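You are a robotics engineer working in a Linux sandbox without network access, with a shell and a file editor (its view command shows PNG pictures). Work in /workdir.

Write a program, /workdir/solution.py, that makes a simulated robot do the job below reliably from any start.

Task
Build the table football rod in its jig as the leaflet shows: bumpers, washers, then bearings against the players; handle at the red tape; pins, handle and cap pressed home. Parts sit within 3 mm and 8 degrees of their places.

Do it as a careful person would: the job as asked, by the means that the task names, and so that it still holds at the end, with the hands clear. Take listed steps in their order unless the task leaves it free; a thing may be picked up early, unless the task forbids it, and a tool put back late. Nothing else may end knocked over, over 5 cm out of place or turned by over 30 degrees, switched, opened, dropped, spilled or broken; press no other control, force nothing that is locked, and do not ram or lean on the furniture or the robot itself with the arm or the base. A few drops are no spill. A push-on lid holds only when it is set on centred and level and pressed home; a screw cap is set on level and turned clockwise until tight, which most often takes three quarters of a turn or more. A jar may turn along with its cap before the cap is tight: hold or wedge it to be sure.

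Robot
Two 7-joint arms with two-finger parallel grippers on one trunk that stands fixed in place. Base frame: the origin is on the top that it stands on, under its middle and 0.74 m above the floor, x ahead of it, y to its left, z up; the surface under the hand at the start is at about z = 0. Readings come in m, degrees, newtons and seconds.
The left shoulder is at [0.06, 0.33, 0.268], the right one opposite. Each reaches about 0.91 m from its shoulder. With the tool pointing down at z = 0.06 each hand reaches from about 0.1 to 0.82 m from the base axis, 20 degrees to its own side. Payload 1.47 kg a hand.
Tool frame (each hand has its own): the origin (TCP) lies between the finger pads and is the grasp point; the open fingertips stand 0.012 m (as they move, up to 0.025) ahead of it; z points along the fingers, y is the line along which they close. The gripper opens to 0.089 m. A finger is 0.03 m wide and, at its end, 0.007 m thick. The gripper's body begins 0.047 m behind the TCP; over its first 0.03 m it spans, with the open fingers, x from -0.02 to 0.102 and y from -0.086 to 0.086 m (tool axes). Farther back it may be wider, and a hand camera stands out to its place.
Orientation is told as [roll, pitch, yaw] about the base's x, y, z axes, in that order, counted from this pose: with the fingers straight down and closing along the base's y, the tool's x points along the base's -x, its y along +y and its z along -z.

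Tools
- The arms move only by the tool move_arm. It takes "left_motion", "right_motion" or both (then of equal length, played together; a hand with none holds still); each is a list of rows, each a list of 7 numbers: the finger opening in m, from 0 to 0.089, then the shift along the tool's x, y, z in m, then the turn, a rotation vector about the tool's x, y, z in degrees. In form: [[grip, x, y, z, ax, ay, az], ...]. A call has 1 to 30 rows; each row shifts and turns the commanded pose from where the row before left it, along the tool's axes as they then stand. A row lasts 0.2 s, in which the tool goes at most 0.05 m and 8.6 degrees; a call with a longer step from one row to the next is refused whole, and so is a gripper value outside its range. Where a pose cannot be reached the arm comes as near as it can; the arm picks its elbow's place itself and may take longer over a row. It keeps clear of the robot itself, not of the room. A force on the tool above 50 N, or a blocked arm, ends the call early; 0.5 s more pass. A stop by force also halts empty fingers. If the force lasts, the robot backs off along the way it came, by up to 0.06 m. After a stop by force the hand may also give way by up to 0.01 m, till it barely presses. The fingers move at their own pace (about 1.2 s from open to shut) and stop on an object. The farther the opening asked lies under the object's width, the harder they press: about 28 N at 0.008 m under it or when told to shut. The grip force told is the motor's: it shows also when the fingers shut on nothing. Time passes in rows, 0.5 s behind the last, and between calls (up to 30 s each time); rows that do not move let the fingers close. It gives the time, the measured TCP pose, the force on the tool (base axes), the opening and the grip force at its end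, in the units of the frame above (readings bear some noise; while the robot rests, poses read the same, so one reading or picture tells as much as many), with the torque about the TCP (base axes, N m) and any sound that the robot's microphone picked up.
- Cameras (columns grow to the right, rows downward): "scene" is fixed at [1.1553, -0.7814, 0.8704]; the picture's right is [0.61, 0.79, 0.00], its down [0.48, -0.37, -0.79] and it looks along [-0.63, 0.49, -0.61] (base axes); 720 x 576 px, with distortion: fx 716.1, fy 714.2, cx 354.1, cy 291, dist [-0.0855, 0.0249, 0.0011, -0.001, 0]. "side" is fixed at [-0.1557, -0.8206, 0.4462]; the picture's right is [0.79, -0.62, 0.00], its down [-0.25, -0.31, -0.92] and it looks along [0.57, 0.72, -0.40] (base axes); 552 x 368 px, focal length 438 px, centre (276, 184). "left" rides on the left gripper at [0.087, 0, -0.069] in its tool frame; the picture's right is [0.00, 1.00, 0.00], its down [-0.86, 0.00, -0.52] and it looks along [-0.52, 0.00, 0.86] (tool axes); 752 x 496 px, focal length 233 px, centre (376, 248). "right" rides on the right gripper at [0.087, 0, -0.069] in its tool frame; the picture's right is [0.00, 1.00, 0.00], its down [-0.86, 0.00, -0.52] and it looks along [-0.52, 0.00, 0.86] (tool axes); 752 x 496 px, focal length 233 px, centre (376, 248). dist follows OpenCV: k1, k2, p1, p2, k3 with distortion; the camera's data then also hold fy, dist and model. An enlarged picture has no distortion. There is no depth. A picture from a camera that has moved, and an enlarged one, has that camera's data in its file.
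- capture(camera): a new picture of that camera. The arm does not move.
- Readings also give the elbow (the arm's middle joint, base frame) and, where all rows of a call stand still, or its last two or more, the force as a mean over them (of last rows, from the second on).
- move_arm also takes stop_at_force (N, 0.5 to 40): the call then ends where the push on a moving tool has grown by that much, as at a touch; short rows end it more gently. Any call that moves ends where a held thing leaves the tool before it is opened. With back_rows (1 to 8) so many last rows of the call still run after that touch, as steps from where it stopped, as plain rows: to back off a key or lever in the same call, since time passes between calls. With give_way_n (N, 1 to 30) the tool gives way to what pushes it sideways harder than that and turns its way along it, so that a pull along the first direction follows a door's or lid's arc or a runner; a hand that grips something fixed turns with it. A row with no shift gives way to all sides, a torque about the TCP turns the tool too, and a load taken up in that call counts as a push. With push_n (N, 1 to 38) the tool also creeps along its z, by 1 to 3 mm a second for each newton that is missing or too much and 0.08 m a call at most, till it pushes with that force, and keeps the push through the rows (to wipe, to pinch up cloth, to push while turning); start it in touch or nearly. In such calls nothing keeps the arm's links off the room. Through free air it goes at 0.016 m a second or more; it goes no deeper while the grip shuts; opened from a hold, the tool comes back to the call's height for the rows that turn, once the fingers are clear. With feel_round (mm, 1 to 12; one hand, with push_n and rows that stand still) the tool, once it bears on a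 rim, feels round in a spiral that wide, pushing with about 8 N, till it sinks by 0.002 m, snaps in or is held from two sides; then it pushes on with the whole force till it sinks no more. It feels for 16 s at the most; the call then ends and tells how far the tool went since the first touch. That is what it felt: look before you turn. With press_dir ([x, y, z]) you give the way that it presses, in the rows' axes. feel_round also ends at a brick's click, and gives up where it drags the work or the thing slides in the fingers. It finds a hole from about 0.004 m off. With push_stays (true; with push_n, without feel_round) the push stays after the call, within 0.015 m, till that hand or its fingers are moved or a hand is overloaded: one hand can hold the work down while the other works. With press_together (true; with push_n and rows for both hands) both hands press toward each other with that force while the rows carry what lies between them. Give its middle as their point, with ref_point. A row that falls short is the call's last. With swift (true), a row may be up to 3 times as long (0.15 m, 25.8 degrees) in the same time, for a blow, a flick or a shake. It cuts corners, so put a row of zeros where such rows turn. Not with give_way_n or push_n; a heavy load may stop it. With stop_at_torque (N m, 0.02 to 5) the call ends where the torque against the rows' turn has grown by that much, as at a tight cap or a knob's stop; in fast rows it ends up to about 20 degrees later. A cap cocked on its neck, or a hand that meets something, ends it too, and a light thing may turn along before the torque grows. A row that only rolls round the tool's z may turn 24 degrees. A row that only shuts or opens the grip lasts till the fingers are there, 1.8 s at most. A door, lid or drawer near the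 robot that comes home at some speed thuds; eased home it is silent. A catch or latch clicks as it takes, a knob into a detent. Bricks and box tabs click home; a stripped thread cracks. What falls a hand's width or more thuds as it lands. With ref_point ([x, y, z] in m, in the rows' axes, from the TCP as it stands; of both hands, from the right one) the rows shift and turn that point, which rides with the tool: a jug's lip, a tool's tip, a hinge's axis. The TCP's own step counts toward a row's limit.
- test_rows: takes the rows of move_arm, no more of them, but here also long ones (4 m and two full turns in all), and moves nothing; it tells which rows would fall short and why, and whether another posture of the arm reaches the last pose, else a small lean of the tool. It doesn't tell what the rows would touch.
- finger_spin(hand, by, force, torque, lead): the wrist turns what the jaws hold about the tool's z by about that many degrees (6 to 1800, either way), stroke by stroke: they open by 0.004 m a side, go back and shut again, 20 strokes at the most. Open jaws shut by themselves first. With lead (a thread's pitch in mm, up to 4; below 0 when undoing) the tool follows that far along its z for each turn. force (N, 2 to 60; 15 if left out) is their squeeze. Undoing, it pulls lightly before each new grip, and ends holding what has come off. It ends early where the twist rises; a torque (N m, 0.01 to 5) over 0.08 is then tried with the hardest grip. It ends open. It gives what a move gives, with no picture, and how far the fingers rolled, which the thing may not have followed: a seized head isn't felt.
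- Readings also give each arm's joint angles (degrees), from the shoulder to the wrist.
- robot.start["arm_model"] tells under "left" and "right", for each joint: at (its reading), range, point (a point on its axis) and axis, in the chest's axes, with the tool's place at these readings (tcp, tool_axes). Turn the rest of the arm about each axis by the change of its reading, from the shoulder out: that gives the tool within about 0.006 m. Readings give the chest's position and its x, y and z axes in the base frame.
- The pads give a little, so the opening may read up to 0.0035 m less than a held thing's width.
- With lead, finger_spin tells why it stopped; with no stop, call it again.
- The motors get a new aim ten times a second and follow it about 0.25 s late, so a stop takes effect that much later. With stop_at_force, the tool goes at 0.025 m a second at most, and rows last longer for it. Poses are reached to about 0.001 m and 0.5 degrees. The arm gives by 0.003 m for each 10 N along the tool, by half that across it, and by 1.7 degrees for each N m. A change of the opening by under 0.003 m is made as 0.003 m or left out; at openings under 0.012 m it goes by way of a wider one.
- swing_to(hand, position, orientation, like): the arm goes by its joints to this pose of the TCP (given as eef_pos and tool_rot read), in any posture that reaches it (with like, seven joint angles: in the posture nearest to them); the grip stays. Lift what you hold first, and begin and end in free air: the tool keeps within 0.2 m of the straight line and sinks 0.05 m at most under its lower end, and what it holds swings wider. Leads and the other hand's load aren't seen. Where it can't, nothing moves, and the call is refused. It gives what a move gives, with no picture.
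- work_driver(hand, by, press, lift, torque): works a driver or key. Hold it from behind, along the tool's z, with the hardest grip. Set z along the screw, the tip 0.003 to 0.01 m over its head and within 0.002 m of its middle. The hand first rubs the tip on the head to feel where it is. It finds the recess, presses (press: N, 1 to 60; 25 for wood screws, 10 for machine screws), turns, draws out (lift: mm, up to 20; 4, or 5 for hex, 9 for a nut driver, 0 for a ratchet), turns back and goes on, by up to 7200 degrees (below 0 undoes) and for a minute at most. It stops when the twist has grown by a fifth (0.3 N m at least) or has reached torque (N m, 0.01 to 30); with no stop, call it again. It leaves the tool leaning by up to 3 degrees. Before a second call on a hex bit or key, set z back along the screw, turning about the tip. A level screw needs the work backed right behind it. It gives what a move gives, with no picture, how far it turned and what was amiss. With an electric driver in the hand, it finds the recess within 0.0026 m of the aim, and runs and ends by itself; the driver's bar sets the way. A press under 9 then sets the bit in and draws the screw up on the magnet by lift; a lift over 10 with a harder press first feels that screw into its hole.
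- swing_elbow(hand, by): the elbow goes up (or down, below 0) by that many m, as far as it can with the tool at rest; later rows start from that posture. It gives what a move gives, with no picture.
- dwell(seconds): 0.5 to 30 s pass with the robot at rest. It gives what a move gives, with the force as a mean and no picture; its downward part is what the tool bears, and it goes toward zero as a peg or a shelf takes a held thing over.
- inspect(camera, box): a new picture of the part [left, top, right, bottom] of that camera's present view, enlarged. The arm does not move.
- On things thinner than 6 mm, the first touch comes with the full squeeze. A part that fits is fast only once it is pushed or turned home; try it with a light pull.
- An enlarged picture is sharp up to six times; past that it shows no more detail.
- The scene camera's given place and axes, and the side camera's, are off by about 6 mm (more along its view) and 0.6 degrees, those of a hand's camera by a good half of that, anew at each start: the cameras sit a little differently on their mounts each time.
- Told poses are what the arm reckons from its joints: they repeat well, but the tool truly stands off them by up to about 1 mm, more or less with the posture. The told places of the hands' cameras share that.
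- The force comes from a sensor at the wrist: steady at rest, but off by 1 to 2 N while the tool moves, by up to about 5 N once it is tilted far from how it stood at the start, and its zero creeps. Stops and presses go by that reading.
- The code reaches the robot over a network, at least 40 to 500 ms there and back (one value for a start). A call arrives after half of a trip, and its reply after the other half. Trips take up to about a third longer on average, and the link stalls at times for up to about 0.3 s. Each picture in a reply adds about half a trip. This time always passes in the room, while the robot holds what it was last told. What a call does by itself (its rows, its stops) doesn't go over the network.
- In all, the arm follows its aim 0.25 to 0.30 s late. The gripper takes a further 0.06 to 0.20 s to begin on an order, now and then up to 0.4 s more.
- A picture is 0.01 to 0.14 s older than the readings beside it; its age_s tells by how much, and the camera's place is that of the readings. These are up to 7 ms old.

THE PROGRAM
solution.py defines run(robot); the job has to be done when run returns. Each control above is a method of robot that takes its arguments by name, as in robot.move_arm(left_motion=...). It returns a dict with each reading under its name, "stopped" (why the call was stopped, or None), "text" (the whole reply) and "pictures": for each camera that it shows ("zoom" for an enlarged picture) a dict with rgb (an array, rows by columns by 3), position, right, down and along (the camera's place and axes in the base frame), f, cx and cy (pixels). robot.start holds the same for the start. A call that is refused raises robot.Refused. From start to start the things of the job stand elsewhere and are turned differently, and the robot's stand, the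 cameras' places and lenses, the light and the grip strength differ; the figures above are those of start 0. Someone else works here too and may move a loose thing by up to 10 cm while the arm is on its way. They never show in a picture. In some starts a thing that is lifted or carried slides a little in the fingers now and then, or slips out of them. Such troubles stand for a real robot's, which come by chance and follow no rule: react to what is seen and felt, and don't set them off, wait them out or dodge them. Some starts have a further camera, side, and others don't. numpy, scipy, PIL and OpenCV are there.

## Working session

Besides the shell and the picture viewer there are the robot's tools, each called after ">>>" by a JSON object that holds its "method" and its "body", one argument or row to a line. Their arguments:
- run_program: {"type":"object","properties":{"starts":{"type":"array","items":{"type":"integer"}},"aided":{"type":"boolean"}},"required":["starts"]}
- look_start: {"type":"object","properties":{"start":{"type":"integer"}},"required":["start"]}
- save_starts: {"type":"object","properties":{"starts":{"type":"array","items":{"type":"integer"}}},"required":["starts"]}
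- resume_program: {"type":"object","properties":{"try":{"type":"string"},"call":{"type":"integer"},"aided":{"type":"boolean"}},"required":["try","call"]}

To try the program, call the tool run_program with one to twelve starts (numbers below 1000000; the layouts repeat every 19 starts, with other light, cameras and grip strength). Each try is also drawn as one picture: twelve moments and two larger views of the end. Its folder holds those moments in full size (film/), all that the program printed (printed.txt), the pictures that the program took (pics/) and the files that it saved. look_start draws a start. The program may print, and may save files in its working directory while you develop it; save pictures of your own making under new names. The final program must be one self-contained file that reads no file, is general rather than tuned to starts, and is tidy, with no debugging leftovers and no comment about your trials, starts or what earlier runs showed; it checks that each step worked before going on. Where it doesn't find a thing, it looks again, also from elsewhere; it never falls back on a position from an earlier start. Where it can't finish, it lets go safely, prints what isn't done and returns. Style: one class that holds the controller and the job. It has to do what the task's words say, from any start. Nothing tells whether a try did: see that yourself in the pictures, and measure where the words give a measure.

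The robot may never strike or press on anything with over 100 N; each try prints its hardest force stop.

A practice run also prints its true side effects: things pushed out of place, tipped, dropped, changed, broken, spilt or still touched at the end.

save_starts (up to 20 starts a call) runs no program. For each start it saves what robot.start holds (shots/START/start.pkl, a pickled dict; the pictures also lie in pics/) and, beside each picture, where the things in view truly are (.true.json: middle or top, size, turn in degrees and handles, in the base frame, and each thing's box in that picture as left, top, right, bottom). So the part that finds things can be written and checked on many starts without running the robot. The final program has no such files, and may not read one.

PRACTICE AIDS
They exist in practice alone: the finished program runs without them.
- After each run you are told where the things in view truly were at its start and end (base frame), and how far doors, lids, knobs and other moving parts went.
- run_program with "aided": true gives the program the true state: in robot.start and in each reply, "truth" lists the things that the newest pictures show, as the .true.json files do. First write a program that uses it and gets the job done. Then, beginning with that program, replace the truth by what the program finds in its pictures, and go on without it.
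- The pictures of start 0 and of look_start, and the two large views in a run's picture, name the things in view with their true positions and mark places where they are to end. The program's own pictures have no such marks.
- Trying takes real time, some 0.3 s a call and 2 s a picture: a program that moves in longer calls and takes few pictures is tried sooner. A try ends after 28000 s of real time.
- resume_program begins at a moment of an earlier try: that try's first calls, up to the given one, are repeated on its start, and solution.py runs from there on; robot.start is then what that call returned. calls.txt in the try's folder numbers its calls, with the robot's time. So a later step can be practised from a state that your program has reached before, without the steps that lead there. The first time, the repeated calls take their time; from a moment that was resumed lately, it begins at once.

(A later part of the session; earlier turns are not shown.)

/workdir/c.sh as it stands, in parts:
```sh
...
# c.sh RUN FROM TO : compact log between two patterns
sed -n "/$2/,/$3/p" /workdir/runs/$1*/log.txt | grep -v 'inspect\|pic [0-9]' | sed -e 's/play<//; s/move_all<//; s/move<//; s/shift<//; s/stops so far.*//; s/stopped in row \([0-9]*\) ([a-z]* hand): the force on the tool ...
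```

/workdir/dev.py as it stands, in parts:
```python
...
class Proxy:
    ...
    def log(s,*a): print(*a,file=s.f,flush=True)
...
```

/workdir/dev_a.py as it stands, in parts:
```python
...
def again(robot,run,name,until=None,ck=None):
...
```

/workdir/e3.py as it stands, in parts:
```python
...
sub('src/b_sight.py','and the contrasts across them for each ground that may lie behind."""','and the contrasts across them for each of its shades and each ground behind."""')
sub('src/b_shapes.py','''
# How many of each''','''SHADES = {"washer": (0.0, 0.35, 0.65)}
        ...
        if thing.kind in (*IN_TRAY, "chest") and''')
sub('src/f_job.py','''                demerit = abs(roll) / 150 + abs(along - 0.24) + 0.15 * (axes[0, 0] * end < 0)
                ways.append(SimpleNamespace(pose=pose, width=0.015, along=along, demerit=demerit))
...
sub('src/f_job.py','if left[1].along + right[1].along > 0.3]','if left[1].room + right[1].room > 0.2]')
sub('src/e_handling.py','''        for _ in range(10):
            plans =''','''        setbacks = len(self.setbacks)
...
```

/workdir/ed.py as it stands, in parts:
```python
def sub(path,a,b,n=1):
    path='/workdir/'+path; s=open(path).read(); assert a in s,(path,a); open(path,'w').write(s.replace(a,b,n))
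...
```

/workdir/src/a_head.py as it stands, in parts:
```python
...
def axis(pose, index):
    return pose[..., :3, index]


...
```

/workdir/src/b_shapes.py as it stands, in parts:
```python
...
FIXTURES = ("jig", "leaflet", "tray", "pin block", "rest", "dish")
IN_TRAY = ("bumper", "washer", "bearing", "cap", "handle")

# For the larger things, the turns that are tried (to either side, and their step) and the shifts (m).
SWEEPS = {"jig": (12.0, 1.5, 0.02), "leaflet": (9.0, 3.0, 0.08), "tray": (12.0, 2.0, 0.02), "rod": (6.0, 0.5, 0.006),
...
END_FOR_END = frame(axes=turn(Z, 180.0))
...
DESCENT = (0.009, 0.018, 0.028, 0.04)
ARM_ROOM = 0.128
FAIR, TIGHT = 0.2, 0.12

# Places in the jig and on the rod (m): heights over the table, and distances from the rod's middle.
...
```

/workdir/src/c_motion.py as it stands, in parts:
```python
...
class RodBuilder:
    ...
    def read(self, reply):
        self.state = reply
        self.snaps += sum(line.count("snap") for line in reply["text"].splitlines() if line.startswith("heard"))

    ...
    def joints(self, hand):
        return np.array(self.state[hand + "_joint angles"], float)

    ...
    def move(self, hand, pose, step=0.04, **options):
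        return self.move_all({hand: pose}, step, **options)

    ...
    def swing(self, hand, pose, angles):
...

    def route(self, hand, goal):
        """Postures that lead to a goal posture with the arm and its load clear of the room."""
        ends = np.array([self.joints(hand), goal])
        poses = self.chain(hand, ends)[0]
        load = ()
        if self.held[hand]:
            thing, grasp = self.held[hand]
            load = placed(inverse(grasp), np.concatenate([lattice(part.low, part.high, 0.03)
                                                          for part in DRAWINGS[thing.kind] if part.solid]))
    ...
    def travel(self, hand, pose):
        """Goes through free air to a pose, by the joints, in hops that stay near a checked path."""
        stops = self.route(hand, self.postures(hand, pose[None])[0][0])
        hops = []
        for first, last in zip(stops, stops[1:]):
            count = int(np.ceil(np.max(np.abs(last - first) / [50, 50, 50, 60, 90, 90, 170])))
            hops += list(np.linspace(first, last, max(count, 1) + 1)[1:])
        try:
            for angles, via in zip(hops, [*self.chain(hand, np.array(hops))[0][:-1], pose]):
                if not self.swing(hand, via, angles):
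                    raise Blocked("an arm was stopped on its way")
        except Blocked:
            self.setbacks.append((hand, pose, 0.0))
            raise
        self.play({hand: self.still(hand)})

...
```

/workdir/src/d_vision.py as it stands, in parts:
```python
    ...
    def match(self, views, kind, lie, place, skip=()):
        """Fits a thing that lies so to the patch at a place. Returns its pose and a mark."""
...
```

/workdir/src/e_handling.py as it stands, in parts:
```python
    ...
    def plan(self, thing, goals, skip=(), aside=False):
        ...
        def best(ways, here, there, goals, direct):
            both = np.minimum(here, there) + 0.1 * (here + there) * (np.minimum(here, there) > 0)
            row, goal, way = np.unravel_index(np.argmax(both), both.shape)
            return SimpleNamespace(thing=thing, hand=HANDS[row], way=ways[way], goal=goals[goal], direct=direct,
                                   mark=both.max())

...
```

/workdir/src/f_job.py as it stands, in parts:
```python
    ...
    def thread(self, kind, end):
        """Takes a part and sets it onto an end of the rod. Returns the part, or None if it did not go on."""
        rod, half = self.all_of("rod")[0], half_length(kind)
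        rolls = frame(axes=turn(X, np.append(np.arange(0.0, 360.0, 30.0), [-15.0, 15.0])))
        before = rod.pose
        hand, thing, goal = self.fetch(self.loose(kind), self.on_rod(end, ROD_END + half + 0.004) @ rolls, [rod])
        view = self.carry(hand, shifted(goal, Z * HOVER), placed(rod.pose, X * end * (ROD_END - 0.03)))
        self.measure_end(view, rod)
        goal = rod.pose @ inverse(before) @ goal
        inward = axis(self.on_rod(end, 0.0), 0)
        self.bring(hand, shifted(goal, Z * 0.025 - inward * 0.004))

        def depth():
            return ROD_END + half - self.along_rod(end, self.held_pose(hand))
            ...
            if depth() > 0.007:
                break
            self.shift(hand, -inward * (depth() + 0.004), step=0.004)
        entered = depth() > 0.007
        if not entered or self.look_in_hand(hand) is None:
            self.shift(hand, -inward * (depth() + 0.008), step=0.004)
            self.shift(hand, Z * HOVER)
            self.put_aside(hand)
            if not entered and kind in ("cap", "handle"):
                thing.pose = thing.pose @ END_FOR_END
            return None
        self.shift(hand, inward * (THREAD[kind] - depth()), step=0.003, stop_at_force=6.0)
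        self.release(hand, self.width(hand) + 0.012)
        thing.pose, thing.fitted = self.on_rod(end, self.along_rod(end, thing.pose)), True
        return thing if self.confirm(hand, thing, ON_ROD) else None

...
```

>>> {"method": "run_program", "body": {
  "starts": [285,298,299,300,302,303]
}}

```text
start 285: the program ran to its end; ended at 1509 s after 1184 calls; force stops 0; side effects: none; picture: runs/066_start285/film.png
truly, at the start (base frame, m): football player middle [0.297, 0.191, 0.013], turned -80.0 degrees; player chest middle [0.409, -0.06, 0.007], turned 160.0 degrees; football player middle [0.39, 0.269, 0.013], turned -92.0 degrees; player chest middle [0.125, 0.084, 0.007], turned 155.0 degrees; football player middle [0.366, 0.362, 0.013], turned -84.0 degrees; player chest middle [0.454, -0.184, 0.007], turned 79.0 degrees; player rod middle [0.188, -0.07, 0.022], turned 90.0 degrees; rod bumper middle [0.405, -0.27, 0.019], turned 90.0 degrees; rod bumper middle [0.473, -0.27, 0.019], turned 90.0 degrees; rod washer middle [0.405, -0.318, 0.021], turned 90.0 degrees; rod washer middle [0.473, -0.318, 0.021], turned 90.0 degrees; rod bearing middle [0.405, -0.366, 0.025], turned -126.0 degrees; rod bearing middle [0.473, -0.366, 0.025], turned -126.0 degrees; end cap middle [0.473, -0.439, 0.017], turned -90.0 degrees; push pin middle [0.572, -0.318, 0.004], turned 173.0 degrees; push pin middle [0.611, -0.364, 0.004], turned 61.0 degrees
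truly, at the end (base frame, m): football player middle [0.296, -0.07, 0.043], turned -90.0 degrees; player chest middle [0.31, -0.071, 0.053], turned 90.0 degrees; football player middle [0.296, -0.24, 0.043], turned -90.0 degrees; player chest middle [0.309, 0.099, 0.053], turned 90.0 degrees; football player middle [0.295, 0.099, 0.043], turned -90.0 degrees; player chest middle [0.31, -0.24, 0.053], turned 90.0 degrees; player rod middle [0.31, -0.07, 0.045], turned 0.0 degrees; rod bumper middle [0.31, -0.272, 0.045], turned 0.0 degrees; rod bumper middle [0.309, 0.131, 0.045], turned 0.0 degrees; rod washer middle [0.31, -0.285, 0.045], turned 0.0 degrees; rod washer middle [0.309, 0.144, 0.045], turned -180.0 degrees; rod bearing middle [0.309, 0.161, 0.045], turned 0.0 degrees; rod bearing middle [0.31, -0.302, 0.045], turned 0.0 degrees; end cap middle [0.309, 0.364, 0.045], turned -180.0 degrees; push pin middle [0.309, 0.1, 0.052], turned -60.0 degrees; push pin middle [0.31, -0.24, 0.051], turned -74.0 degrees
player 2 Lost
rod again
All parts are on their seats and pressed, but 4 of 5 push fits were heard to snap.

start 298: the program ran to its end; ended at 2031 s after 1262 calls; force stops 0; side effects: none; picture: runs/066_start298/film.png
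truly, at the start (base frame, m): football player middle [0.464, 0.194, 0.013], turned -92.0 degrees; player chest middle [0.258, 0.294, 0.007], turned 4.0 degrees; football player middle [0.471, 0.269, 0.013], turned -108.0 degrees; player chest middle [0.438, 0.125, 0.007], turned -50.0 degrees; football player middle [0.384, 0.362, 0.013], turned -71.0 degrees; player chest middle [0.453, -0.127, 0.007], turned -60.0 degrees; player rod middle [0.188, -0.07, 0.022], turned 90.0 degrees; rod bumper middle [0.405, -0.27, 0.019], turned 90.0 degrees; rod bumper middle [0.473, -0.27, 0.019], turned 90.0 degrees; rod washer middle [0.405, -0.318, 0.021], turned 90.0 degrees; rod washer middle [0.473, -0.318, 0.021], turned 90.0 degrees; rod bearing middle [0.405, -0.366, 0.025], turned -126.0 degrees; rod bearing middle [0.473, -0.366, 0.025], turned -126.0 degrees; end cap middle [0.473, -0.439, 0.017], turned -90.0 degrees; push pin middle [0.455, 0.041, 0.004], turned -41.0 degrees; push pin middle [0.247, -0.328, 0.004], turned -35.0 degrees
truly, at the end (base frame, m): football player middle [0.296, -0.071, 0.043], turned -90.0 degrees; player chest middle [0.31, 0.099, 0.053], turned 90.0 degrees; football player middle [0.297, -0.241, 0.043], turned -90.0 degrees; player chest middle [0.311, -0.241, 0.053], turned -90.0 degrees; football player middle [0.296, 0.099, 0.043], turned -90.0 degrees; player chest middle [0.31, -0.071, 0.053], turned -90.0 degrees; player rod middle [0.31, -0.071, 0.045], turned 0.0 degrees; rod bumper middle [0.31, -0.272, 0.045], turned 0.0 degrees; rod bumper middle [0.31, 0.13, 0.045], turned 0.0 degrees; rod washer middle [0.31, -0.285, 0.045], turned 0.0 degrees; rod washer middle [0.31, 0.144, 0.045], turned -180.0 degrees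; rod bearing middle [0.31, -0.302, 0.045], turned 0.0 degrees; rod bearing middle [0.31, 0.16, 0.045], turned 0.0 degrees; end cap middle [0.309, 0.363, 0.045], turned -180.0 degrees; push pin middle [0.31, -0.071, 0.052], turned -44.0 degrees; push pin middle [0.311, -0.241, 0.051], turned 29.0 degrees
handle and cap Lost
handle and cap again
All parts are on their seats and pressed, but 4 of 5 push fits were heard to snap.

start 299: the program ran to its end; ended at 2274 s after 1435 calls; force stops 0; side effects: none; picture: runs/066_start299/film.png
truly, at the start (base frame, m): football player middle [0.408, 0.082, 0.013], turned -100.0 degrees; player chest middle [0.27, 0.125, 0.007], turned -168.0 degrees; football player middle [0.444, 0.195, 0.013], turned -71.0 degrees; player chest middle [0.46, -0.299, 0.007], turned 8.0 degrees; football player middle [0.278, 0.213, 0.013], turned -85.0 degrees; player chest middle [0.521, 0.106, 0.007], turned 121.0 degrees; player rod middle [0.188, -0.17, 0.022], turned 90.0 degrees; rod bumper middle [0.405, -0.37, 0.019], turned 90.0 degrees; rod bumper middle [0.473, -0.37, 0.019], turned 90.0 degrees; rod washer middle [0.405, -0.418, 0.021], turned 90.0 degrees; rod washer middle [0.473, -0.418, 0.021], turned 90.0 degrees; rod bearing middle [0.405, -0.466, 0.025], turned -126.0 degrees; rod bearing middle [0.473, -0.466, 0.025], turned -126.0 degrees; end cap middle [0.473, -0.539, 0.017], turned -90.0 degrees; push pin middle [0.229, 0.054, 0.004], turned -174.0 degrees; push pin middle [0.14, -0.44, 0.004], turned 93.0 degrees
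truly, at the end (base frame, m): football player middle [0.296, -0.34, 0.043], turned -90.0 degrees; player chest middle [0.311, -0.001, 0.053], turned -90.0 degrees; football player middle [0.296, -0.17, 0.043], turned -90.0 degrees; player chest middle [0.31, -0.34, 0.053], turned 90.0 degrees; football player middle [0.297, -0.001, 0.043], turned -90.0 degrees; player chest middle [0.31, -0.171, 0.053], turned 90.0 degrees; player rod middle [0.31, -0.17, 0.045], turned 0.0 degrees; rod bumper middle [0.309, -0.372, 0.045], turned 0.0 degrees; rod bumper middle [0.311, 0.031, 0.045], turned 0.0 degrees; rod washer middle [0.309, -0.386, 0.045], turned 0.0 degrees; rod washer middle [0.311, 0.044, 0.045], turned 0.0 degrees; rod bearing middle [0.311, 0.061, 0.045], turned 0.0 degrees; rod bearing middle [0.309, -0.402, 0.045], turned 0.0 degrees; end cap middle [0.312, 0.264, 0.045], turned -180.0 degrees; push pin middle [0.31, -0.171, 0.051], turned 30.0 degrees; push pin middle [0.311, -0.001, 0.052], turned 29.0 degrees
rod again
rod again
pin 1 Lost
bearings Lost
handle and cap again
All parts are on their seats and pressed, but 4 of 5 push fits were heard to snap.

start 300: the program ran to its end; ended at 1556 s after 1117 calls; force stops 0; side effects: foosbearing on the floor; picture: runs/066_start300/film.png
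truly, at the start (base frame, m): football player middle [0.272, 0.237, 0.013], turned 34.0 degrees; player chest middle [0.478, 0.426, 0.007], turned 166.0 degrees; football player middle [0.412, 0.262, 0.013], turned 113.0 degrees; player chest middle [0.399, 0.178, 0.007], turned -93.0 degrees; football player middle [0.377, 0.362, 0.013], turned -95.0 degrees; player chest middle [0.424, -0.038, 0.007], turned 162.0 degrees; player rod middle [0.188, -0.07, 0.022], turned 90.0 degrees; rod bumper middle [0.405, -0.27, 0.019], turned 90.0 degrees; rod bumper middle [0.473, -0.27, 0.019], turned 90.0 degrees; rod washer middle [0.405, -0.318, 0.021], turned 90.0 degrees; rod washer middle [0.473, -0.318, 0.021], turned 90.0 degrees; rod bearing middle [0.405, -0.366, 0.025], turned -126.0 degrees; rod bearing middle [0.473, -0.366, 0.025], turned -126.0 degrees; end cap middle [0.473, -0.439, 0.017], turned -90.0 degrees; push pin middle [0.227, 0.023, 0.004], turned -97.0 degrees; push pin middle [0.222, -0.252, 0.004], turned -109.0 degrees
truly, at the end (base frame, m): football player middle [0.296, -0.07, 0.043], turned -90.0 degrees; player chest middle [0.31, 0.099, 0.053], turned 90.0 degrees; football player middle [0.296, -0.24, 0.043], turned -90.0 degrees; player chest middle [0.309, -0.069, 0.053], turned -90.0 degrees; football player middle [0.295, 0.099, 0.043], turned -90.0 degrees; player chest middle [0.311, -0.239, 0.053], turned 90.0 degrees; player rod middle [0.31, -0.07, 0.045], turned 0.0 degrees; rod bumper middle [0.31, -0.271, 0.045], turned 0.0 degrees; rod bumper middle [0.309, 0.13, 0.045], turned 0.0 degrees; rod washer middle [0.31, -0.284, 0.045], turned 0.0 degrees; rod washer middle [0.309, 0.144, 0.045], turned 0.0 degrees; rod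 bearing middle [0.311, -0.494, 0.045], turned 0.0 degrees; rod bearing middle [-0.475, -0.428, -0.72], turned 95.0 degrees; end cap middle [0.473, -0.439, 0.017], turned -90.0 degrees; push pin middle [0.309, 0.099, 0.051], turned 46.0 degrees; push pin middle [0.31, -0.24, 0.051], turned 45.0 degrees
rod again
pin 1 Lost
bearings Lost
Stopped: the bearing was not found again. Not done: bearings, handle and cap, last look

start 302: the program ran to its end; ended at 1921 s after 1265 calls; force stops 0; side effects: none; picture: runs/066_start302/film.png
truly, at the start (base frame, m): football player middle [0.445, 0.199, 0.013], turned -75.0 degrees; player chest middle [0.411, 0.031, 0.007], turned -120.0 degrees; football player middle [0.472, 0.293, 0.013], turned -85.0 degrees; player chest middle [0.32, 0.182, 0.007], turned -57.0 degrees; football player middle [0.296, 0.301, 0.013], turned 27.0 degrees; player chest middle [0.453, -0.088, 0.007], turned 150.0 degrees; player rod middle [0.188, -0.07, 0.022], turned 90.0 degrees; rod bumper middle [0.405, -0.27, 0.019], turned 90.0 degrees; rod bumper middle [0.473, -0.27, 0.019], turned 90.0 degrees; rod washer middle [0.405, -0.318, 0.021], turned 90.0 degrees; rod washer middle [0.473, -0.318, 0.021], turned 90.0 degrees; rod bearing middle [0.405, -0.366, 0.025], turned -126.0 degrees; rod bearing middle [0.473, -0.366, 0.025], turned -126.0 degrees; end cap middle [0.473, -0.439, 0.017], turned -90.0 degrees; push pin middle [0.136, -0.152, 0.004], turned 20.0 degrees; push pin middle [0.353, -0.466, 0.004], turned 48.0 degrees
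truly, at the end (base frame, m): football player middle [0.297, -0.241, 0.043], turned -90.0 degrees; player chest middle [0.31, -0.24, 0.053], turned -90.0 degrees; football player middle [0.296, -0.071, 0.043], turned -90.0 degrees; player chest middle [0.31, -0.071, 0.053], turned -89.0 degrees; football player middle [0.295, 0.099, 0.043], turned -90.0 degrees; player chest middle [0.309, 0.099, 0.053], turned 90.0 degrees; player rod middle [0.31, -0.071, 0.045], turned 0.0 degrees; rod bumper middle [0.311, -0.273, 0.045], turned 0.0 degrees; rod bumper middle [0.309, 0.13, 0.045], turned 0.0 degrees; rod washer middle [0.311, -0.286, 0.045], turned 0.0 degrees; rod washer middle [0.309, 0.144, 0.045], turned 0.0 degrees; rod bearing middle [0.309, 0.16, 0.045], turned 0.0 degrees; rod bearing middle [0.311, -0.303, 0.045], turned 0.0 degrees; end cap middle [0.308, 0.364, 0.045], turned -179.0 degrees; push pin middle [0.31, -0.071, 0.051], turned 41.0 degrees; push pin middle [0.309, 0.099, 0.052], turned -63.0 degrees
All parts are on their seats and pressed, but 4 of 5 push fits were heard to snap.

start 303: the program ran to its end; ended at 1693 s after 1140 calls; force stops 0; side effects: none; picture: runs/066_start303/film.png
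truly, at the start (base frame, m): football player middle [0.353, 0.146, 0.013], turned -105.0 degrees; player chest middle [0.087, -0.039, 0.007], turned 104.0 degrees; football player middle [0.368, 0.221, 0.013], turned -91.0 degrees; player chest middle [0.426, 0.021, 0.007], turned 23.0 degrees; football player middle [0.532, 0.272, 0.013], turned -115.0 degrees; player chest middle [0.139, 0.066, 0.007], turned -88.0 degrees; player rod middle [0.188, -0.12, 0.022], turned 90.0 degrees; rod bumper middle [0.405, -0.32, 0.019], turned 90.0 degrees; rod bumper middle [0.473, -0.32, 0.019], turned 90.0 degrees; rod washer middle [0.405, -0.368, 0.021], turned 90.0 degrees; rod washer middle [0.473, -0.368, 0.021], turned 90.0 degrees; rod bearing middle [0.405, -0.416, 0.025], turned -126.0 degrees; rod bearing middle [0.473, -0.416, 0.025], turned -126.0 degrees; end cap middle [0.473, -0.489, 0.017], turned -90.0 degrees; push pin middle [0.154, -0.131, 0.004], turned 162.0 degrees; push pin middle [0.25, -0.443, 0.004], turned 90.0 degrees
truly, at the end (base frame, m): football player middle [0.296, -0.12, 0.043], turned -90.0 degrees; player chest middle [0.31, 0.049, 0.053], turned 90.0 degrees; football player middle [0.296, 0.05, 0.043], turned -90.0 degrees; player chest middle [0.31, -0.29, 0.053], turned 90.0 degrees; football player middle [0.296, -0.29, 0.043], turned -90.0 degrees; player chest middle [0.31, -0.12, 0.053], turned -90.0 degrees; player rod middle [0.31, -0.12, 0.045], turned 0.0 degrees; rod bumper middle [0.309, -0.321, 0.045], turned 0.0 degrees; rod bumper middle [0.31, 0.081, 0.045], turned 0.0 degrees; rod washer middle [0.309, -0.335, 0.045], turned 0.0 degrees; rod washer middle [0.31, 0.095, 0.045], turned 0.0 degrees; rod bearing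 middle [0.31, 0.111, 0.045], turned 0.0 degrees; rod bearing middle [0.309, -0.351, 0.045], turned 0.0 degrees; end cap middle [0.311, 0.314, 0.045], turned -1.0 degrees; push pin middle [0.31, -0.29, 0.051], turned 44.0 degrees; push pin middle [0.31, 0.05, 0.051], turned 32.0 degrees
rod again
All parts are on their seats and pressed, but 4 of 5 push fits were heard to snap.
```

```bash
cd /workdir; for r in 066_start285 066_start298 066_start299 066_start300; do echo == $r; grep -n 'STEP.*Lost' runs/$r/log.txt | while IFS=: read n rest; do echo "-- $rest"; sed -n "$((n-3)),$((n-1))p" runs/$r/log.txt | sed -e 's/play<//; s/move_all<//; s/, /,/g' | cut -c1-230; sed -n "$n,\$p" runs/$r/log.txt | grep -m1 FOUND; done; done
```

```text
== 066_start285
-- STEP player 2 Lost
114 157s move<shift<pick  R p[310.5,193.1,40.1] r[0.0,-0.1,-169.4] F[-0.2,0.2,-0.1] w40.0/27   
115 158s move<shift<pick  R p[309.8,192.4,77.6] r[0.0,-0.2,-169.4] F[-0.2,0.2,-0.3] w40.0/0   
116 158s swing<travel<carry<fit_player<logged  R p[309.9,192.7,77.7] r[0.0,-0.2,-169.4] F[-0.3,0.4,0.0] w32.0/0 q[63,31,2,100,-1,49,54] STOP stopped (right hand): the held thing left the tool; the commanded pose is now the measure
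  FOUND player 2 [310. 193.  50.] -> [308. 194.   0.] 
== 066_start298
-- STEP handle and cap Lost
1052 1712s set_grip<release<put_down<put_aside  R p[139.4,4.1,33.6] r[-0.1,-0.4,-90.1] F[-0.3,0.0,0.1] w39.4/0   
1053 1714s move<shift<release  R p[139.4,3.9,47.9] r[-0.1,-0.3,-90.1] F[0.2,0.1,-0.3] w39.4/0   
1054 1715s move<shift<release  R p[139.5,4.8,83.6] r[-0.1,-0.2,-90.1] F[0.1,0.7,0.4] w39.4/0   
  FOUND handle 1 [140.   2.  15.] -> [140.   2.  15.] 
== 066_start299
-- STEP pin 1 Lost
559 948s set_grip<release<put_down<put_aside  L p[140.1,-18.3,27.7] r[0.1,-12.1,89.4] F[-0.5,-0.2,0.9] w23.6/0   
560 950s move<shift<release  L p[139.5,-17.8,43.1] r[0.1,-12.1,89.4] F[-0.5,0.1,0.6] w23.6/0   
561 950s move<shift<release  L p[139.9,-18.0,78.1] r[0.1,-12.0,89.4] F[-0.5,-0.1,0.7] w23.6/0   
  FOUND pin 1 [140. -15.   6.] -> [139. -12.   6.] 
-- STEP bearings Lost
1108 1782s move<shift<pick  R p[403.6,-466.9,90.7] r[0.0,0.1,90.0] F[1.3,-1.2,-0.3] w38.4/28   
1109 1784s swing<travel<carry<thread<fit_pair  R p[456.6,-324.7,105.4] r[-0.7,-0.5,134.8] F[1.2,-0.9,-0.2] w38.4/27 q[-15,-3,16,142,2,40,44]  
1110 1786s swing<travel<carry<thread<fit_pair  R p[446.1,-163.9,119.7] r[-1.0,-0.4,179.8] F[1.0,-1.1,0.1] w30.8/0 q[-3,0,26,136,2,44,22] STOP stopped (right hand): the held thing left the tool; the commanded pose is now the measur
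  FOUND bearing 2 [ 446. -164.  105.] -> [ 483. -169.   14.] upright
== 066_start300
-- STEP pin 1 Lost
404 623s set_grip<pick<fetch<set_pin  L p[426.4,58.2,26.9] r[0.0,0.0,15.9] F[0.1,-0.5,0.5] w11.5/17   
405 624s move<shift<pick  L p[426.2,58.6,39.3] r[0.0,0.0,15.9] F[-0.2,-0.6,0.0] w11.5/16   
406 625s move<shift<pick  L p[426.1,58.4,77.2] r[0.0,-0.1,15.9] F[0.0,-0.4,0.3] w4.0/0  STOP stopped in row 2 (left hand): the held thing left the tool; the commanded pose is now the measured one 
  FOUND pin 2 [426.  58.  57.] -> [437.  61.   6.] 
-- STEP bearings Lost
980 1403s move<shift<pick  R p[473.0,-363.0,52.5] r[-0.1,14.9,89.8] F[-1.0,1.6,2.4] w38.4/11   
981 1404s move<shift<pick  R p[472.4,-363.1,90.2] r[-0.1,14.9,89.8] F[-1.0,1.6,2.4] w38.4/22   
982 1406s swing<travel<carry<thread<fit_pair  R p[460.8,-218.1,104.5] r[2.0,10.0,135.2] F[-2.6,8.0,3.5] w29.2/0 q[5,0,14,140,-16,38,76] STOP stopped (right hand): the held thing left the tool; the commanded pose is now the measure
```

```bash
cd /workdir && python3 - <<'EOF'
import glob,re
tot=0
for f in sorted(glob.glob('runs/0[5-6]*/log.txt')):
    L=open(f).read().split('\n')
    picks=sum('set_grip<pick' in l for l in L)//2
    out=[]
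    for i,l in enumerate(L):
        if l.startswith('STEP') and 'Lost' in l:
            p=L[i-1]
            if 'release' in p: out.append('  slid '+l[5:-5]); continue
            m=re.match(r'(\d+) \S+ (\S+) .*?([LR]) p(\[.*?\])',p)
            fo=next((x for x in L[i:] if 'FOUND' in x),'')
            out.append('  DROP %s | %s %s %s |%s'%(l[5:-5],m.group(1),m.group(2).replace('play<','').replace('move_all<','')[:40],m.group(4),fo[7:]) if m else '  ? '+l+p[:80])
    print(f.split('/')[1],picks); 
    for o in out: print(o)
EOF
```

```text
050_start201 24
050_start202 23
050_start204 24
050_start213 2
051_start204 0
052_start204 24
052_start211 15
052_start213 12
052_start215 14
053_start218 0
053_start219 6
053_start230 4
053_start234 4
054_start229 20
054_start232 25
054_start233 16
054_start237 4
  DROP chest 1 | 322 swing<travel<carry<fit_chest<logged [317.2, -231.3, 128.8] |
054_start238 24
054_start249 20
055_start229 9
056_start229 0
057_start267 26
057_start269 22
057_start271 28
  DROP player 3 | 221 swing<travel<carry<fit_player<logged [316.0, 66.7, 110.9] | player 1 [315.  66.  83.] -> [320. 117.   0.] 
  DROP pin 3 | 807 move<shift<pick [75.4, -81.4, 46.9] | pin 1 [ 73. -79.  23.] -> [ 78. -82.   6.] 
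057_start272 6
057_start275 11
057_start282 23
058_start275 1
059_start282 3
060_start282 0
061_start287 27
  DROP pin 3 | 708 swing<travel<put_down<fetch<set_pin [160.9, 4.6, 116.6] | pin 3 [147. -15.  97.] -> [181.  16.   6.] 
  slid handle and cap
061_start289 7
061_start292 5
  DROP chest 1 | 267 move<settle<bring [312.3, -238.8, 92.6] |
061_start293 11
061_start295 23
  slid bearings
061_start296 25
  DROP chest 1 | 271 swing<travel<carry<fit_chest<logged [432.5, -56.8, 103.7] | chest 1 [433. -57.  70.] -> [439. -41.   0.] 
061_start297 24
  slid washers
062_start289 19
063_start293 21
064_start282 0
065_start282 0
066_start285 22
  DROP player 2 | 116 swing<travel<carry<fit_player<logged [309.9, 192.7, 77.7] | player 2 [310. 193.  50.] -> [308. 194.   0.] 
066_start298 25
  slid handle and cap
066_start299 26
  slid pin 1
  DROP bearings | 1110 swing<travel<carry<thread<fit_pair [446.1, -163.9, 119.7] | bearing 2 [ 446. -164.  105.] -> [ 483. -169.   14.] upright
066_start300 21
  DROP pin 1 | 406 move<shift<pick [426.1, 58.4, 77.2] | pin 2 [426.  58.  57.] -> [437.  61.   6.] 
  DROP bearings | 982 swing<travel<carry<thread<fit_pair [460.8, -218.1, 104.5] |
066_start302 25
066_start303 19
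```

```bash
cd /workdir && ls runs/066_start300/film; sed -n '/^97[5-9] /,/^990 /p' runs/066_start300/log.txt | sed -e 's/play<//; s/move_all<//; s/, /,/g' | cut -c1-330 | head -24; grep -n '^98[0-4]\b' runs/066_start300/calls.txt | cut -c1-200
```

```text
00_0s.png
01_38s.png
02_113s.png
03_171s.png
04_240s.png
05_350s.png
06_536s.png
07_771s.png
08_951s.png
09_1116s.png
10_1378s.png
11_1556s.png
975 1396s move<shift<pick {'stop_at_force': 4.0} R p[473.3,-363.3,58.6] r[-0.1,14.9,89.8] F[-1.0,1.7,2.8] w58.8/0   
976 1397s move<settle<pick  R p[473.1,-363.3,58.7] r[-0.1,14.9,89.8] F[-0.9,1.7,2.9] w58.8/0   
977 1399s move<shift<pick {'stop_at_force': 4.0} R p[472.7,-363.5,40.6] r[-0.1,14.9,89.8] F[-1.0,1.8,2.9] w58.8/0   
978 1400s move<settle<pick  R p[472.8,-363.5,40.8] r[-0.1,14.9,89.8] F[-0.9,1.8,2.9] w58.8/0   
979 1402s set_grip<pick<fetch<thread  R p[472.8,-363.4,40.8] r[-0.1,14.9,89.8] F[-0.9,1.7,3.0] w38.4/21   
980 1403s move<shift<pick  R p[473.0,-363.0,52.5] r[-0.1,14.9,89.8] F[-1.0,1.6,2.4] w38.4/11   
981 1404s move<shift<pick  R p[472.4,-363.1,90.2] r[-0.1,14.9,89.8] F[-1.0,1.6,2.4] w38.4/22   
982 1406s swing<travel<carry<thread<fit_pair  R p[460.8,-218.1,104.5] r[2.0,10.0,135.2] F[-2.6,8.0,3.5] w29.2/0 q[5,0,14,140,-16,38,76] STOP stopped (right hand): the held thing left the tool; the commanded pose is now the measured one 
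STEP bearings Lost
983 1407s set_grip<release<let_go<insist  R p[462.9,-225.7,104.4] r[2.1,10.3,133.8] F[-1.1,1.5,2.8] w43.3/0   
984 1408s move<shift<release  R p[462.4,-225.0,119.2] r[2.1,10.3,133.8] F[-0.9,1.5,2.6] w43.3/0   heard: thud,thud
985 1409s move<shift<release  R p[462.7,-225.8,154.5] r[2.0,10.3,133.8] F[-1.1,1.2,2.9] w43.3/0   
986 1411s swing<travel<visit<overlook<<lambda>  R p[400.6,-184.7,194.8] r[-0.3,12.2,150.0] F[-0.9,1.3,2.8] w43.3/0 q[28,-22,0,146,-13,50,66]  
987 1411s travel<visit<overlook<<lambda>  R p[400.9,-185.1,194.7] r[-0.2,12.0,149.9] F[-1.0,1.2,2.8] w43.3/0   
988 inspect right enlarge<enlarge<snap<overlook<<lambda>
   pic 99
  DETECT bearing []
  DETECT bearing []
989 1414s swing<travel<survey<find_again<find_again  R p[419.9,-250.8,301.3] r[-0.1,12.0,179.9] F[-1.2,1.6,2.4] w43.3/0 q[14,-31,0,137,-3,62,15]  
990 1415s travel<survey<find_again<find_again  R p[419.7,-250.7,300.8] r[0.0,12.0,179.9] F[-0.9,1.6,2.6] w43.3/0   
980:980 1403.1 s move_arm
981:981 1404.1 s move_arm
982:982 1406.0 s swing_to
983:983 1407.2 s move_arm
984:984 1408.2 s move_arm
```

View /workdir/runs/066_start300/film.png

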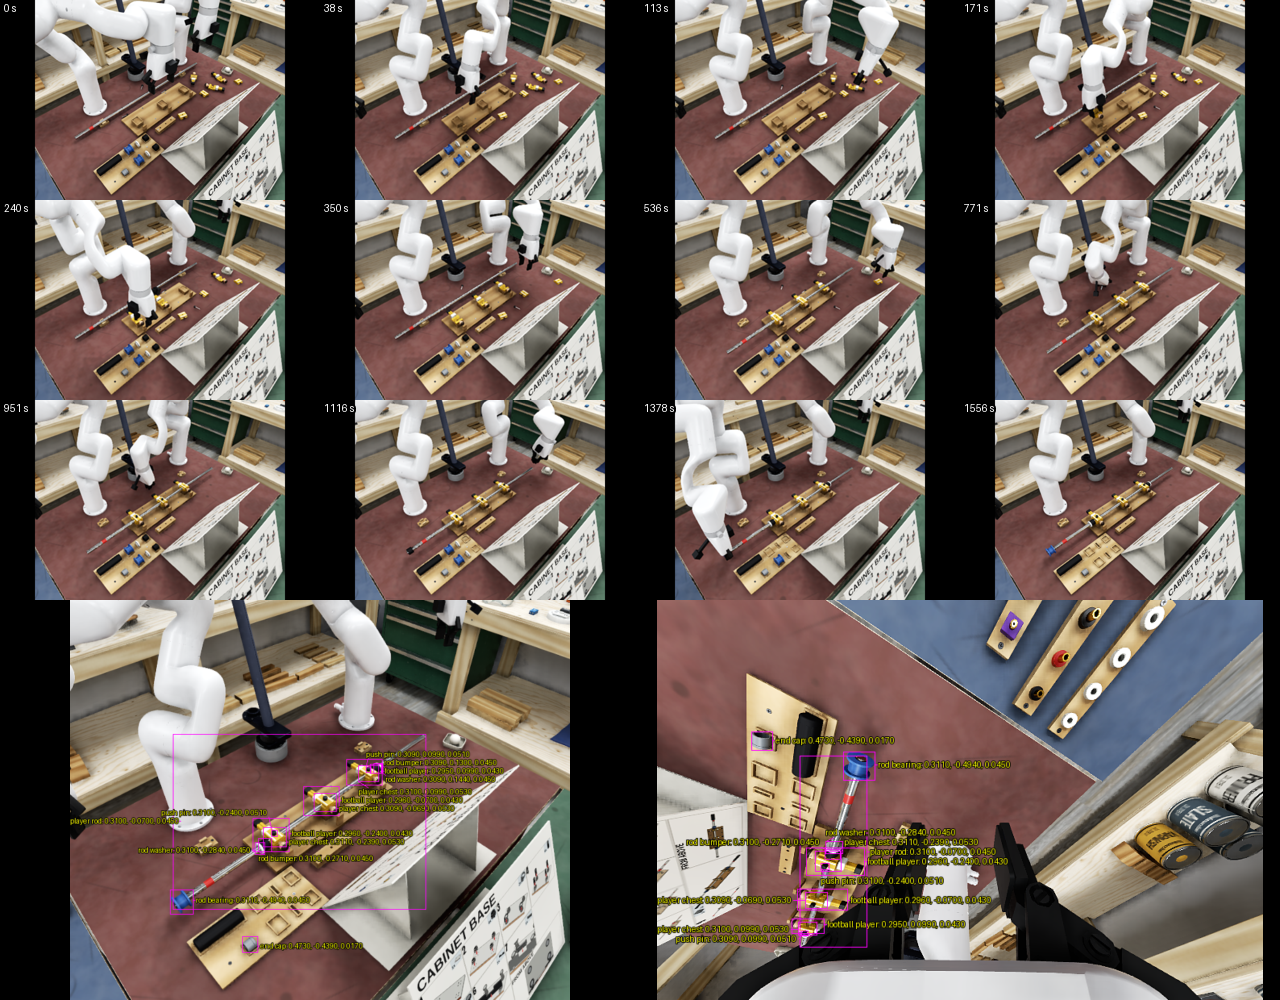

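```bash
cd /workdir && for r in 066_start285 066_start299 062_start289 066_start303; do echo $r; grep -h '^  PLAN \(bumper\|washer\|bearing\|cap\|handle\)' runs/$r/log.txt | awk '{printf "%s%s %s %s; ", $2,$3,substr($4,1,1),($5=="direct"?$6:"via")}'; echo; done; sed -n '/CHECKPOINT ck_washers/,/CHECKPOINT ck_bearings/p' runs/066_start285/log.txt | grep 'swing<travel<\(carry\|put_down\)\|set_grip<pick' | sed -e 's/play<//; s/move_all<//; s/, /,/g; s/F\[.*w/w/' | cut -c1-170
```

```text
066_start285
bumper1 r 0.56; bumper2 r 0.56; bumper1 r via; bumper1 l 1.16; washer1 r 0.66; washer2 r 0.66; washer2 r via; washer2 l 1.16; bearing1 r 1.20; bearing2 r 1.20; bearing2 r 0.74; handle1 r 0.72; cap1 r via; cap1 l 1.16; 
066_start299
bumper1 r 0.56; bumper2 r 0.56; bumper1 r 0.56; washer1 r 0.66; washer2 r 0.66; washer1 r 0.66; bearing1 r 1.20; bearing2 r 1.20; bearing2 r 1.20; bearing2 r via; bearing2 l 1.02; handle1 r 0.72; cap1 r 0.41; cap1 r 1.20; 
062_start289
bumper1 r 0.55; bumper2 r 0.55; bumper2 l 0.55; washer1 r 0.66; washer2 r 0.66; washer2 l 0.66; bearing1 r 1.16; bearing2 r 1.16; bearing2 l 1.16; handle1 r 0.72; cap1 r via; cap1 l 1.16; 
066_start303
bumper1 r 0.56; bumper2 r 0.56; bumper1 r 0.56; washer1 r 0.66; washer2 r 0.66; washer1 r 0.66; bearing1 r 1.20; bearing2 r 1.20; bearing2 r 1.20; handle1 r 0.72; cap1 r 0.41; 
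755 993s set_grip<pick<fetch<thread  R p[320.1,-305.9,111.6] r[10.0,-0.1,90.1] w50.4/0   
767 1006s set_grip<pick<fetch<thread  R p[404.4,-317.9,39.0] r[0.1,0.1,90.1] w28.8/27   
770 1010s swing<travel<carry<thread<fit_pair  R p[371.7,-428.4,121.1] r[0.1,0.1,90.0] w28.8/27 q[-17,-18,0,155,0,44,73]  
771 1011s swing<travel<carry<thread<fit_pair  R p[308.0,-516.3,113.8] r[0.1,0.1,90.1] w28.8/28 q[-36,-21,-1,158,0,42,54]  
789 1033s set_grip<pick<fetch<thread  R p[308.4,-492.4,114.7] r[-0.2,-0.4,90.1] w49.2/0   
810 1053s set_grip<pick<fetch<thread  R p[472.3,-318.8,39.3] r[0.0,-0.1,90.1] w28.8/28   
813 1057s swing<travel<put_down<fetch<thread  R p[471.3,-319.5,130.1] r[0.0,-0.1,90.1] w28.8/28 q[2,-3,0,138,0,45,91]  
814 1058s swing<travel<put_down<fetch<thread  R p[351.0,-93.9,128.5] r[0.0,-0.1,105.1] w28.8/27 q[40,-10,-1,145,0,44,114]  
815 1060s swing<travel<put_down<fetch<thread  R p[139.1,-0.5,123.5] r[-0.1,0.1,120.0] w28.8/27 q[75,-16,2,152,0,44,136]  
816 1061s swing<travel<put_down<fetch<thread  R p[139.7,-0.5,83.5] r[0.0,0.0,120.1] w28.8/27 q[74,-10,2,154,1,35,136]  
829 1076s set_grip<pick<fetch<thread  L p[179.8,600.2,270.5] r[0.1,0.1,-119.9] w49.6/0   
840 1091s set_grip<pick<fetch<thread  L p[138.7,0.3,32.2] r[-0.1,0.1,119.9] w28.8/27   
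843 1095s swing<travel<carry<thread<fit_pair  L p[309.9,165.5,120.7] r[-6.4,-4.3,-164.9] w28.8/27 q[33,-18,1,153,-1,53,49]  
844 1097s swing<travel<carry<thread<fit_pair  L p[313.4,376.8,112.9] r[-14.9,-0.2,-90.1] w28.8/27 q[-9,-19,0,155,-2,59,83]  
```

```bash
cd /workdir && cp -r src src_bak5 && cat ed.py && python3 - <<'EOF'
from ed import *
sub('src/c_motion.py','''    def route(self, hand, goal):''','''    def glide(self, hand, pose, angles):
        """A slow hop, so that a load that slips out is not flung away. A posture that strays is set right after it."""
        setbacks = self.setbacks[:]
        try:
            if not self.move(hand, pose, step=0.018):
                return False
        except Blocked:
            self.setbacks = setbacks
            return self.swing(hand, pose, angles)
        return np.abs(self.joints(hand) - angles).max() < 15.0 or self.swing(hand, pose, angles)

    def route(self, hand, goal):''')
sub('src/c_motion.py','''        hops = []
        for first, last in zip(stops, stops[1:]):
            count = int(np.ceil(np.max(np.abs(last - first) / [50, 50, 50, 60, 90, 90, 170])))
''','''        hop, span = (self.glide, LOADED_HOP) if self.held[hand] else (self.swing, FREE_HOP)
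        hops = []
        for first, last in zip(stops, stops[1:]):
            count = int(np.ceil(np.max(np.abs(last - first) / span)))
''')
sub('src/c_motion.py','''                if not self.swing(hand, via, angles):''','''                if not hop(hand, via, angles):''')
sub('src/b_shapes.py','''ARM_ROOM = 0.128
''','''ARM_ROOM = 0.128
FREE_HOP, LOADED_HOP = (50, 50, 50, 60, 90, 90, 170), (18, 18, 18, 24, 30, 30, 60)
''')
sub('src/f_job.py','''        before = rod.pose
        hand, thing''','''        if kind not in ONE_WAY:
            rolls = np.concatenate([rolls, rolls @ END_FOR_END])
        before = rod.pose
        hand, thing''')
sub('src/f_job.py','''kind in ("cap", "handle"):''','''kind in ONE_WAY:''')
sub('src/b_shapes.py','''IN_TRAY = ("bumper", "washer", "bearing", "cap", "handle")
''','''IN_TRAY = ("bumper", "washer", "bearing", "cap", "handle")
ONE_WAY = ("cap", "handle")
''')
sub('src/e_handling.py','''            row, goal, way = np.unravel''','''            both *= (0.9 + 0.1 * axis(goals, 0) @ axis(thing.pose, 0))[:, None] if thing.kind in IN_TRAY else 1.0
            row, goal, way = np.unravel''')
EOF
cat > dev_t.py <<'EOF'
def run(robot):
    again(robot,'066_start285','pin_3')
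EOF
./build.sh dev.py dev_a.py dev_t.py; grep CHECKPOINT runs/066_start285/log.txt | tr '\n' ' '
```

```text
def sub(path,a,b,n=1):
    path='/workdir/'+path; s=open(path).read(); assert a in s,(path,a); open(path,'w').write(s.replace(a,b,n))
def between(path,a,b,new):
    path='/workdir/'+path; s=open(path).read(); i=s.index(a); j=s.index(b,i+1) if b else len(s); open(path,'w').write(s[:i]+new+s[j:])
CHECKPOINT ck_room_for_the_players 63 CHECKPOINT ck_player_1 63 CHECKPOINT ck_player_2 93 CHECKPOINT ck_player_3 148 CHECKPOINT ck_room_at_the_ends 178 CHECKPOINT ck_room_for_the_rod 178 CHECKPOINT ck_rod 178 CHECKPOINT ck_chest_1 285 CHECKPOINT ck_chest_2 309 CHECKPOINT ck_chest_3 335 CHECKPOINT ck_pin_1 369 CHECKPOINT ck_pin_2 448 CHECKPOINT ck_pin_3 508 CHECKPOINT ck_bumpers 607 CHECKPOINT ck_washers 751 CHECKPOINT ck_bearings 889 CHECKPOINT ck_handle_and_cap 998 CHECKPOINT ck_last_look 1171 CHECKPOINT end 1184 
```

>>> {"method": "resume_program", "body": {
  "try": "066_start285",
  "call": 508
}}

```text
start 285: the program ran to its end; ended at 2365 s after 1428 calls; force stops 0; side effects: none; picture: runs/067_start285/film.png
truly, at the start (base frame, m): football player middle [0.297, 0.191, 0.013], turned -80.0 degrees; player chest middle [0.409, -0.06, 0.007], turned 160.0 degrees; football player middle [0.39, 0.269, 0.013], turned -92.0 degrees; player chest middle [0.125, 0.084, 0.007], turned 155.0 degrees; football player middle [0.366, 0.362, 0.013], turned -84.0 degrees; player chest middle [0.454, -0.184, 0.007], turned 79.0 degrees; player rod middle [0.188, -0.07, 0.022], turned 90.0 degrees; rod bumper middle [0.405, -0.27, 0.019], turned 90.0 degrees; rod bumper middle [0.473, -0.27, 0.019], turned 90.0 degrees; rod washer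 middle [0.405, -0.318, 0.021], turned 90.0 degrees; rod washer middle [0.473, -0.318, 0.021], turned 90.0 degrees; rod bearing middle [0.405, -0.366, 0.025], turned -126.0 degrees; rod bearing middle [0.473, -0.366, 0.025], turned -126.0 degrees; end cap middle [0.473, -0.439, 0.017], turned -90.0 degrees; push pin middle [0.572, -0.318, 0.004], turned 173.0 degrees; push pin middle [0.611, -0.364, 0.004], turned 61.0 degrees
truly, at the end (base frame, m): football player middle [0.303, -0.071, 0.044], turned -88.0 degrees; player chest middle [0.315, -0.07, 0.056], turned 94.0 degrees; football player middle [0.31, -0.241, 0.044], turned -88.0 degrees; player chest middle [0.31, 0.1, 0.054], turned 92.0 degrees; football player middle [0.296, 0.099, 0.043], turned -89.0 degrees; player chest middle [0.322, -0.24, 0.057], turned 93.0 degrees; player rod middle [0.317, -0.071, 0.048], turned -1.0 degrees; rod bumper middle [0.325, -0.271, 0.049], turned -1.0 degrees; rod bumper middle [0.309, 0.131, 0.046], turned -177.0 degrees; rod washer middle [0.325, -0.285, 0.049], turned -1.0 degrees; rod washer middle [0.304, 0.238, 0.045], turned -1.0 degrees; rod bearing middle [0.326, -0.301, 0.049], turned -1.0 degrees; rod bearing middle [0.141, 0.0, 0.014], turned -77.0 degrees; end cap middle [0.473, -0.439, 0.017], turned -90.0 degrees; push pin middle [0.31, 0.1, 0.053], turned -58.0 degrees; push pin middle [0.322, -0.24, 0.055], turned -72.0 degrees
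bearings Lost
bearings again
bearings again
bearings again
bearings again
bearings again
bearings again
bearings again
Stopped: bearings did not pass its check. Not done: bearings, handle and cap, last look
```

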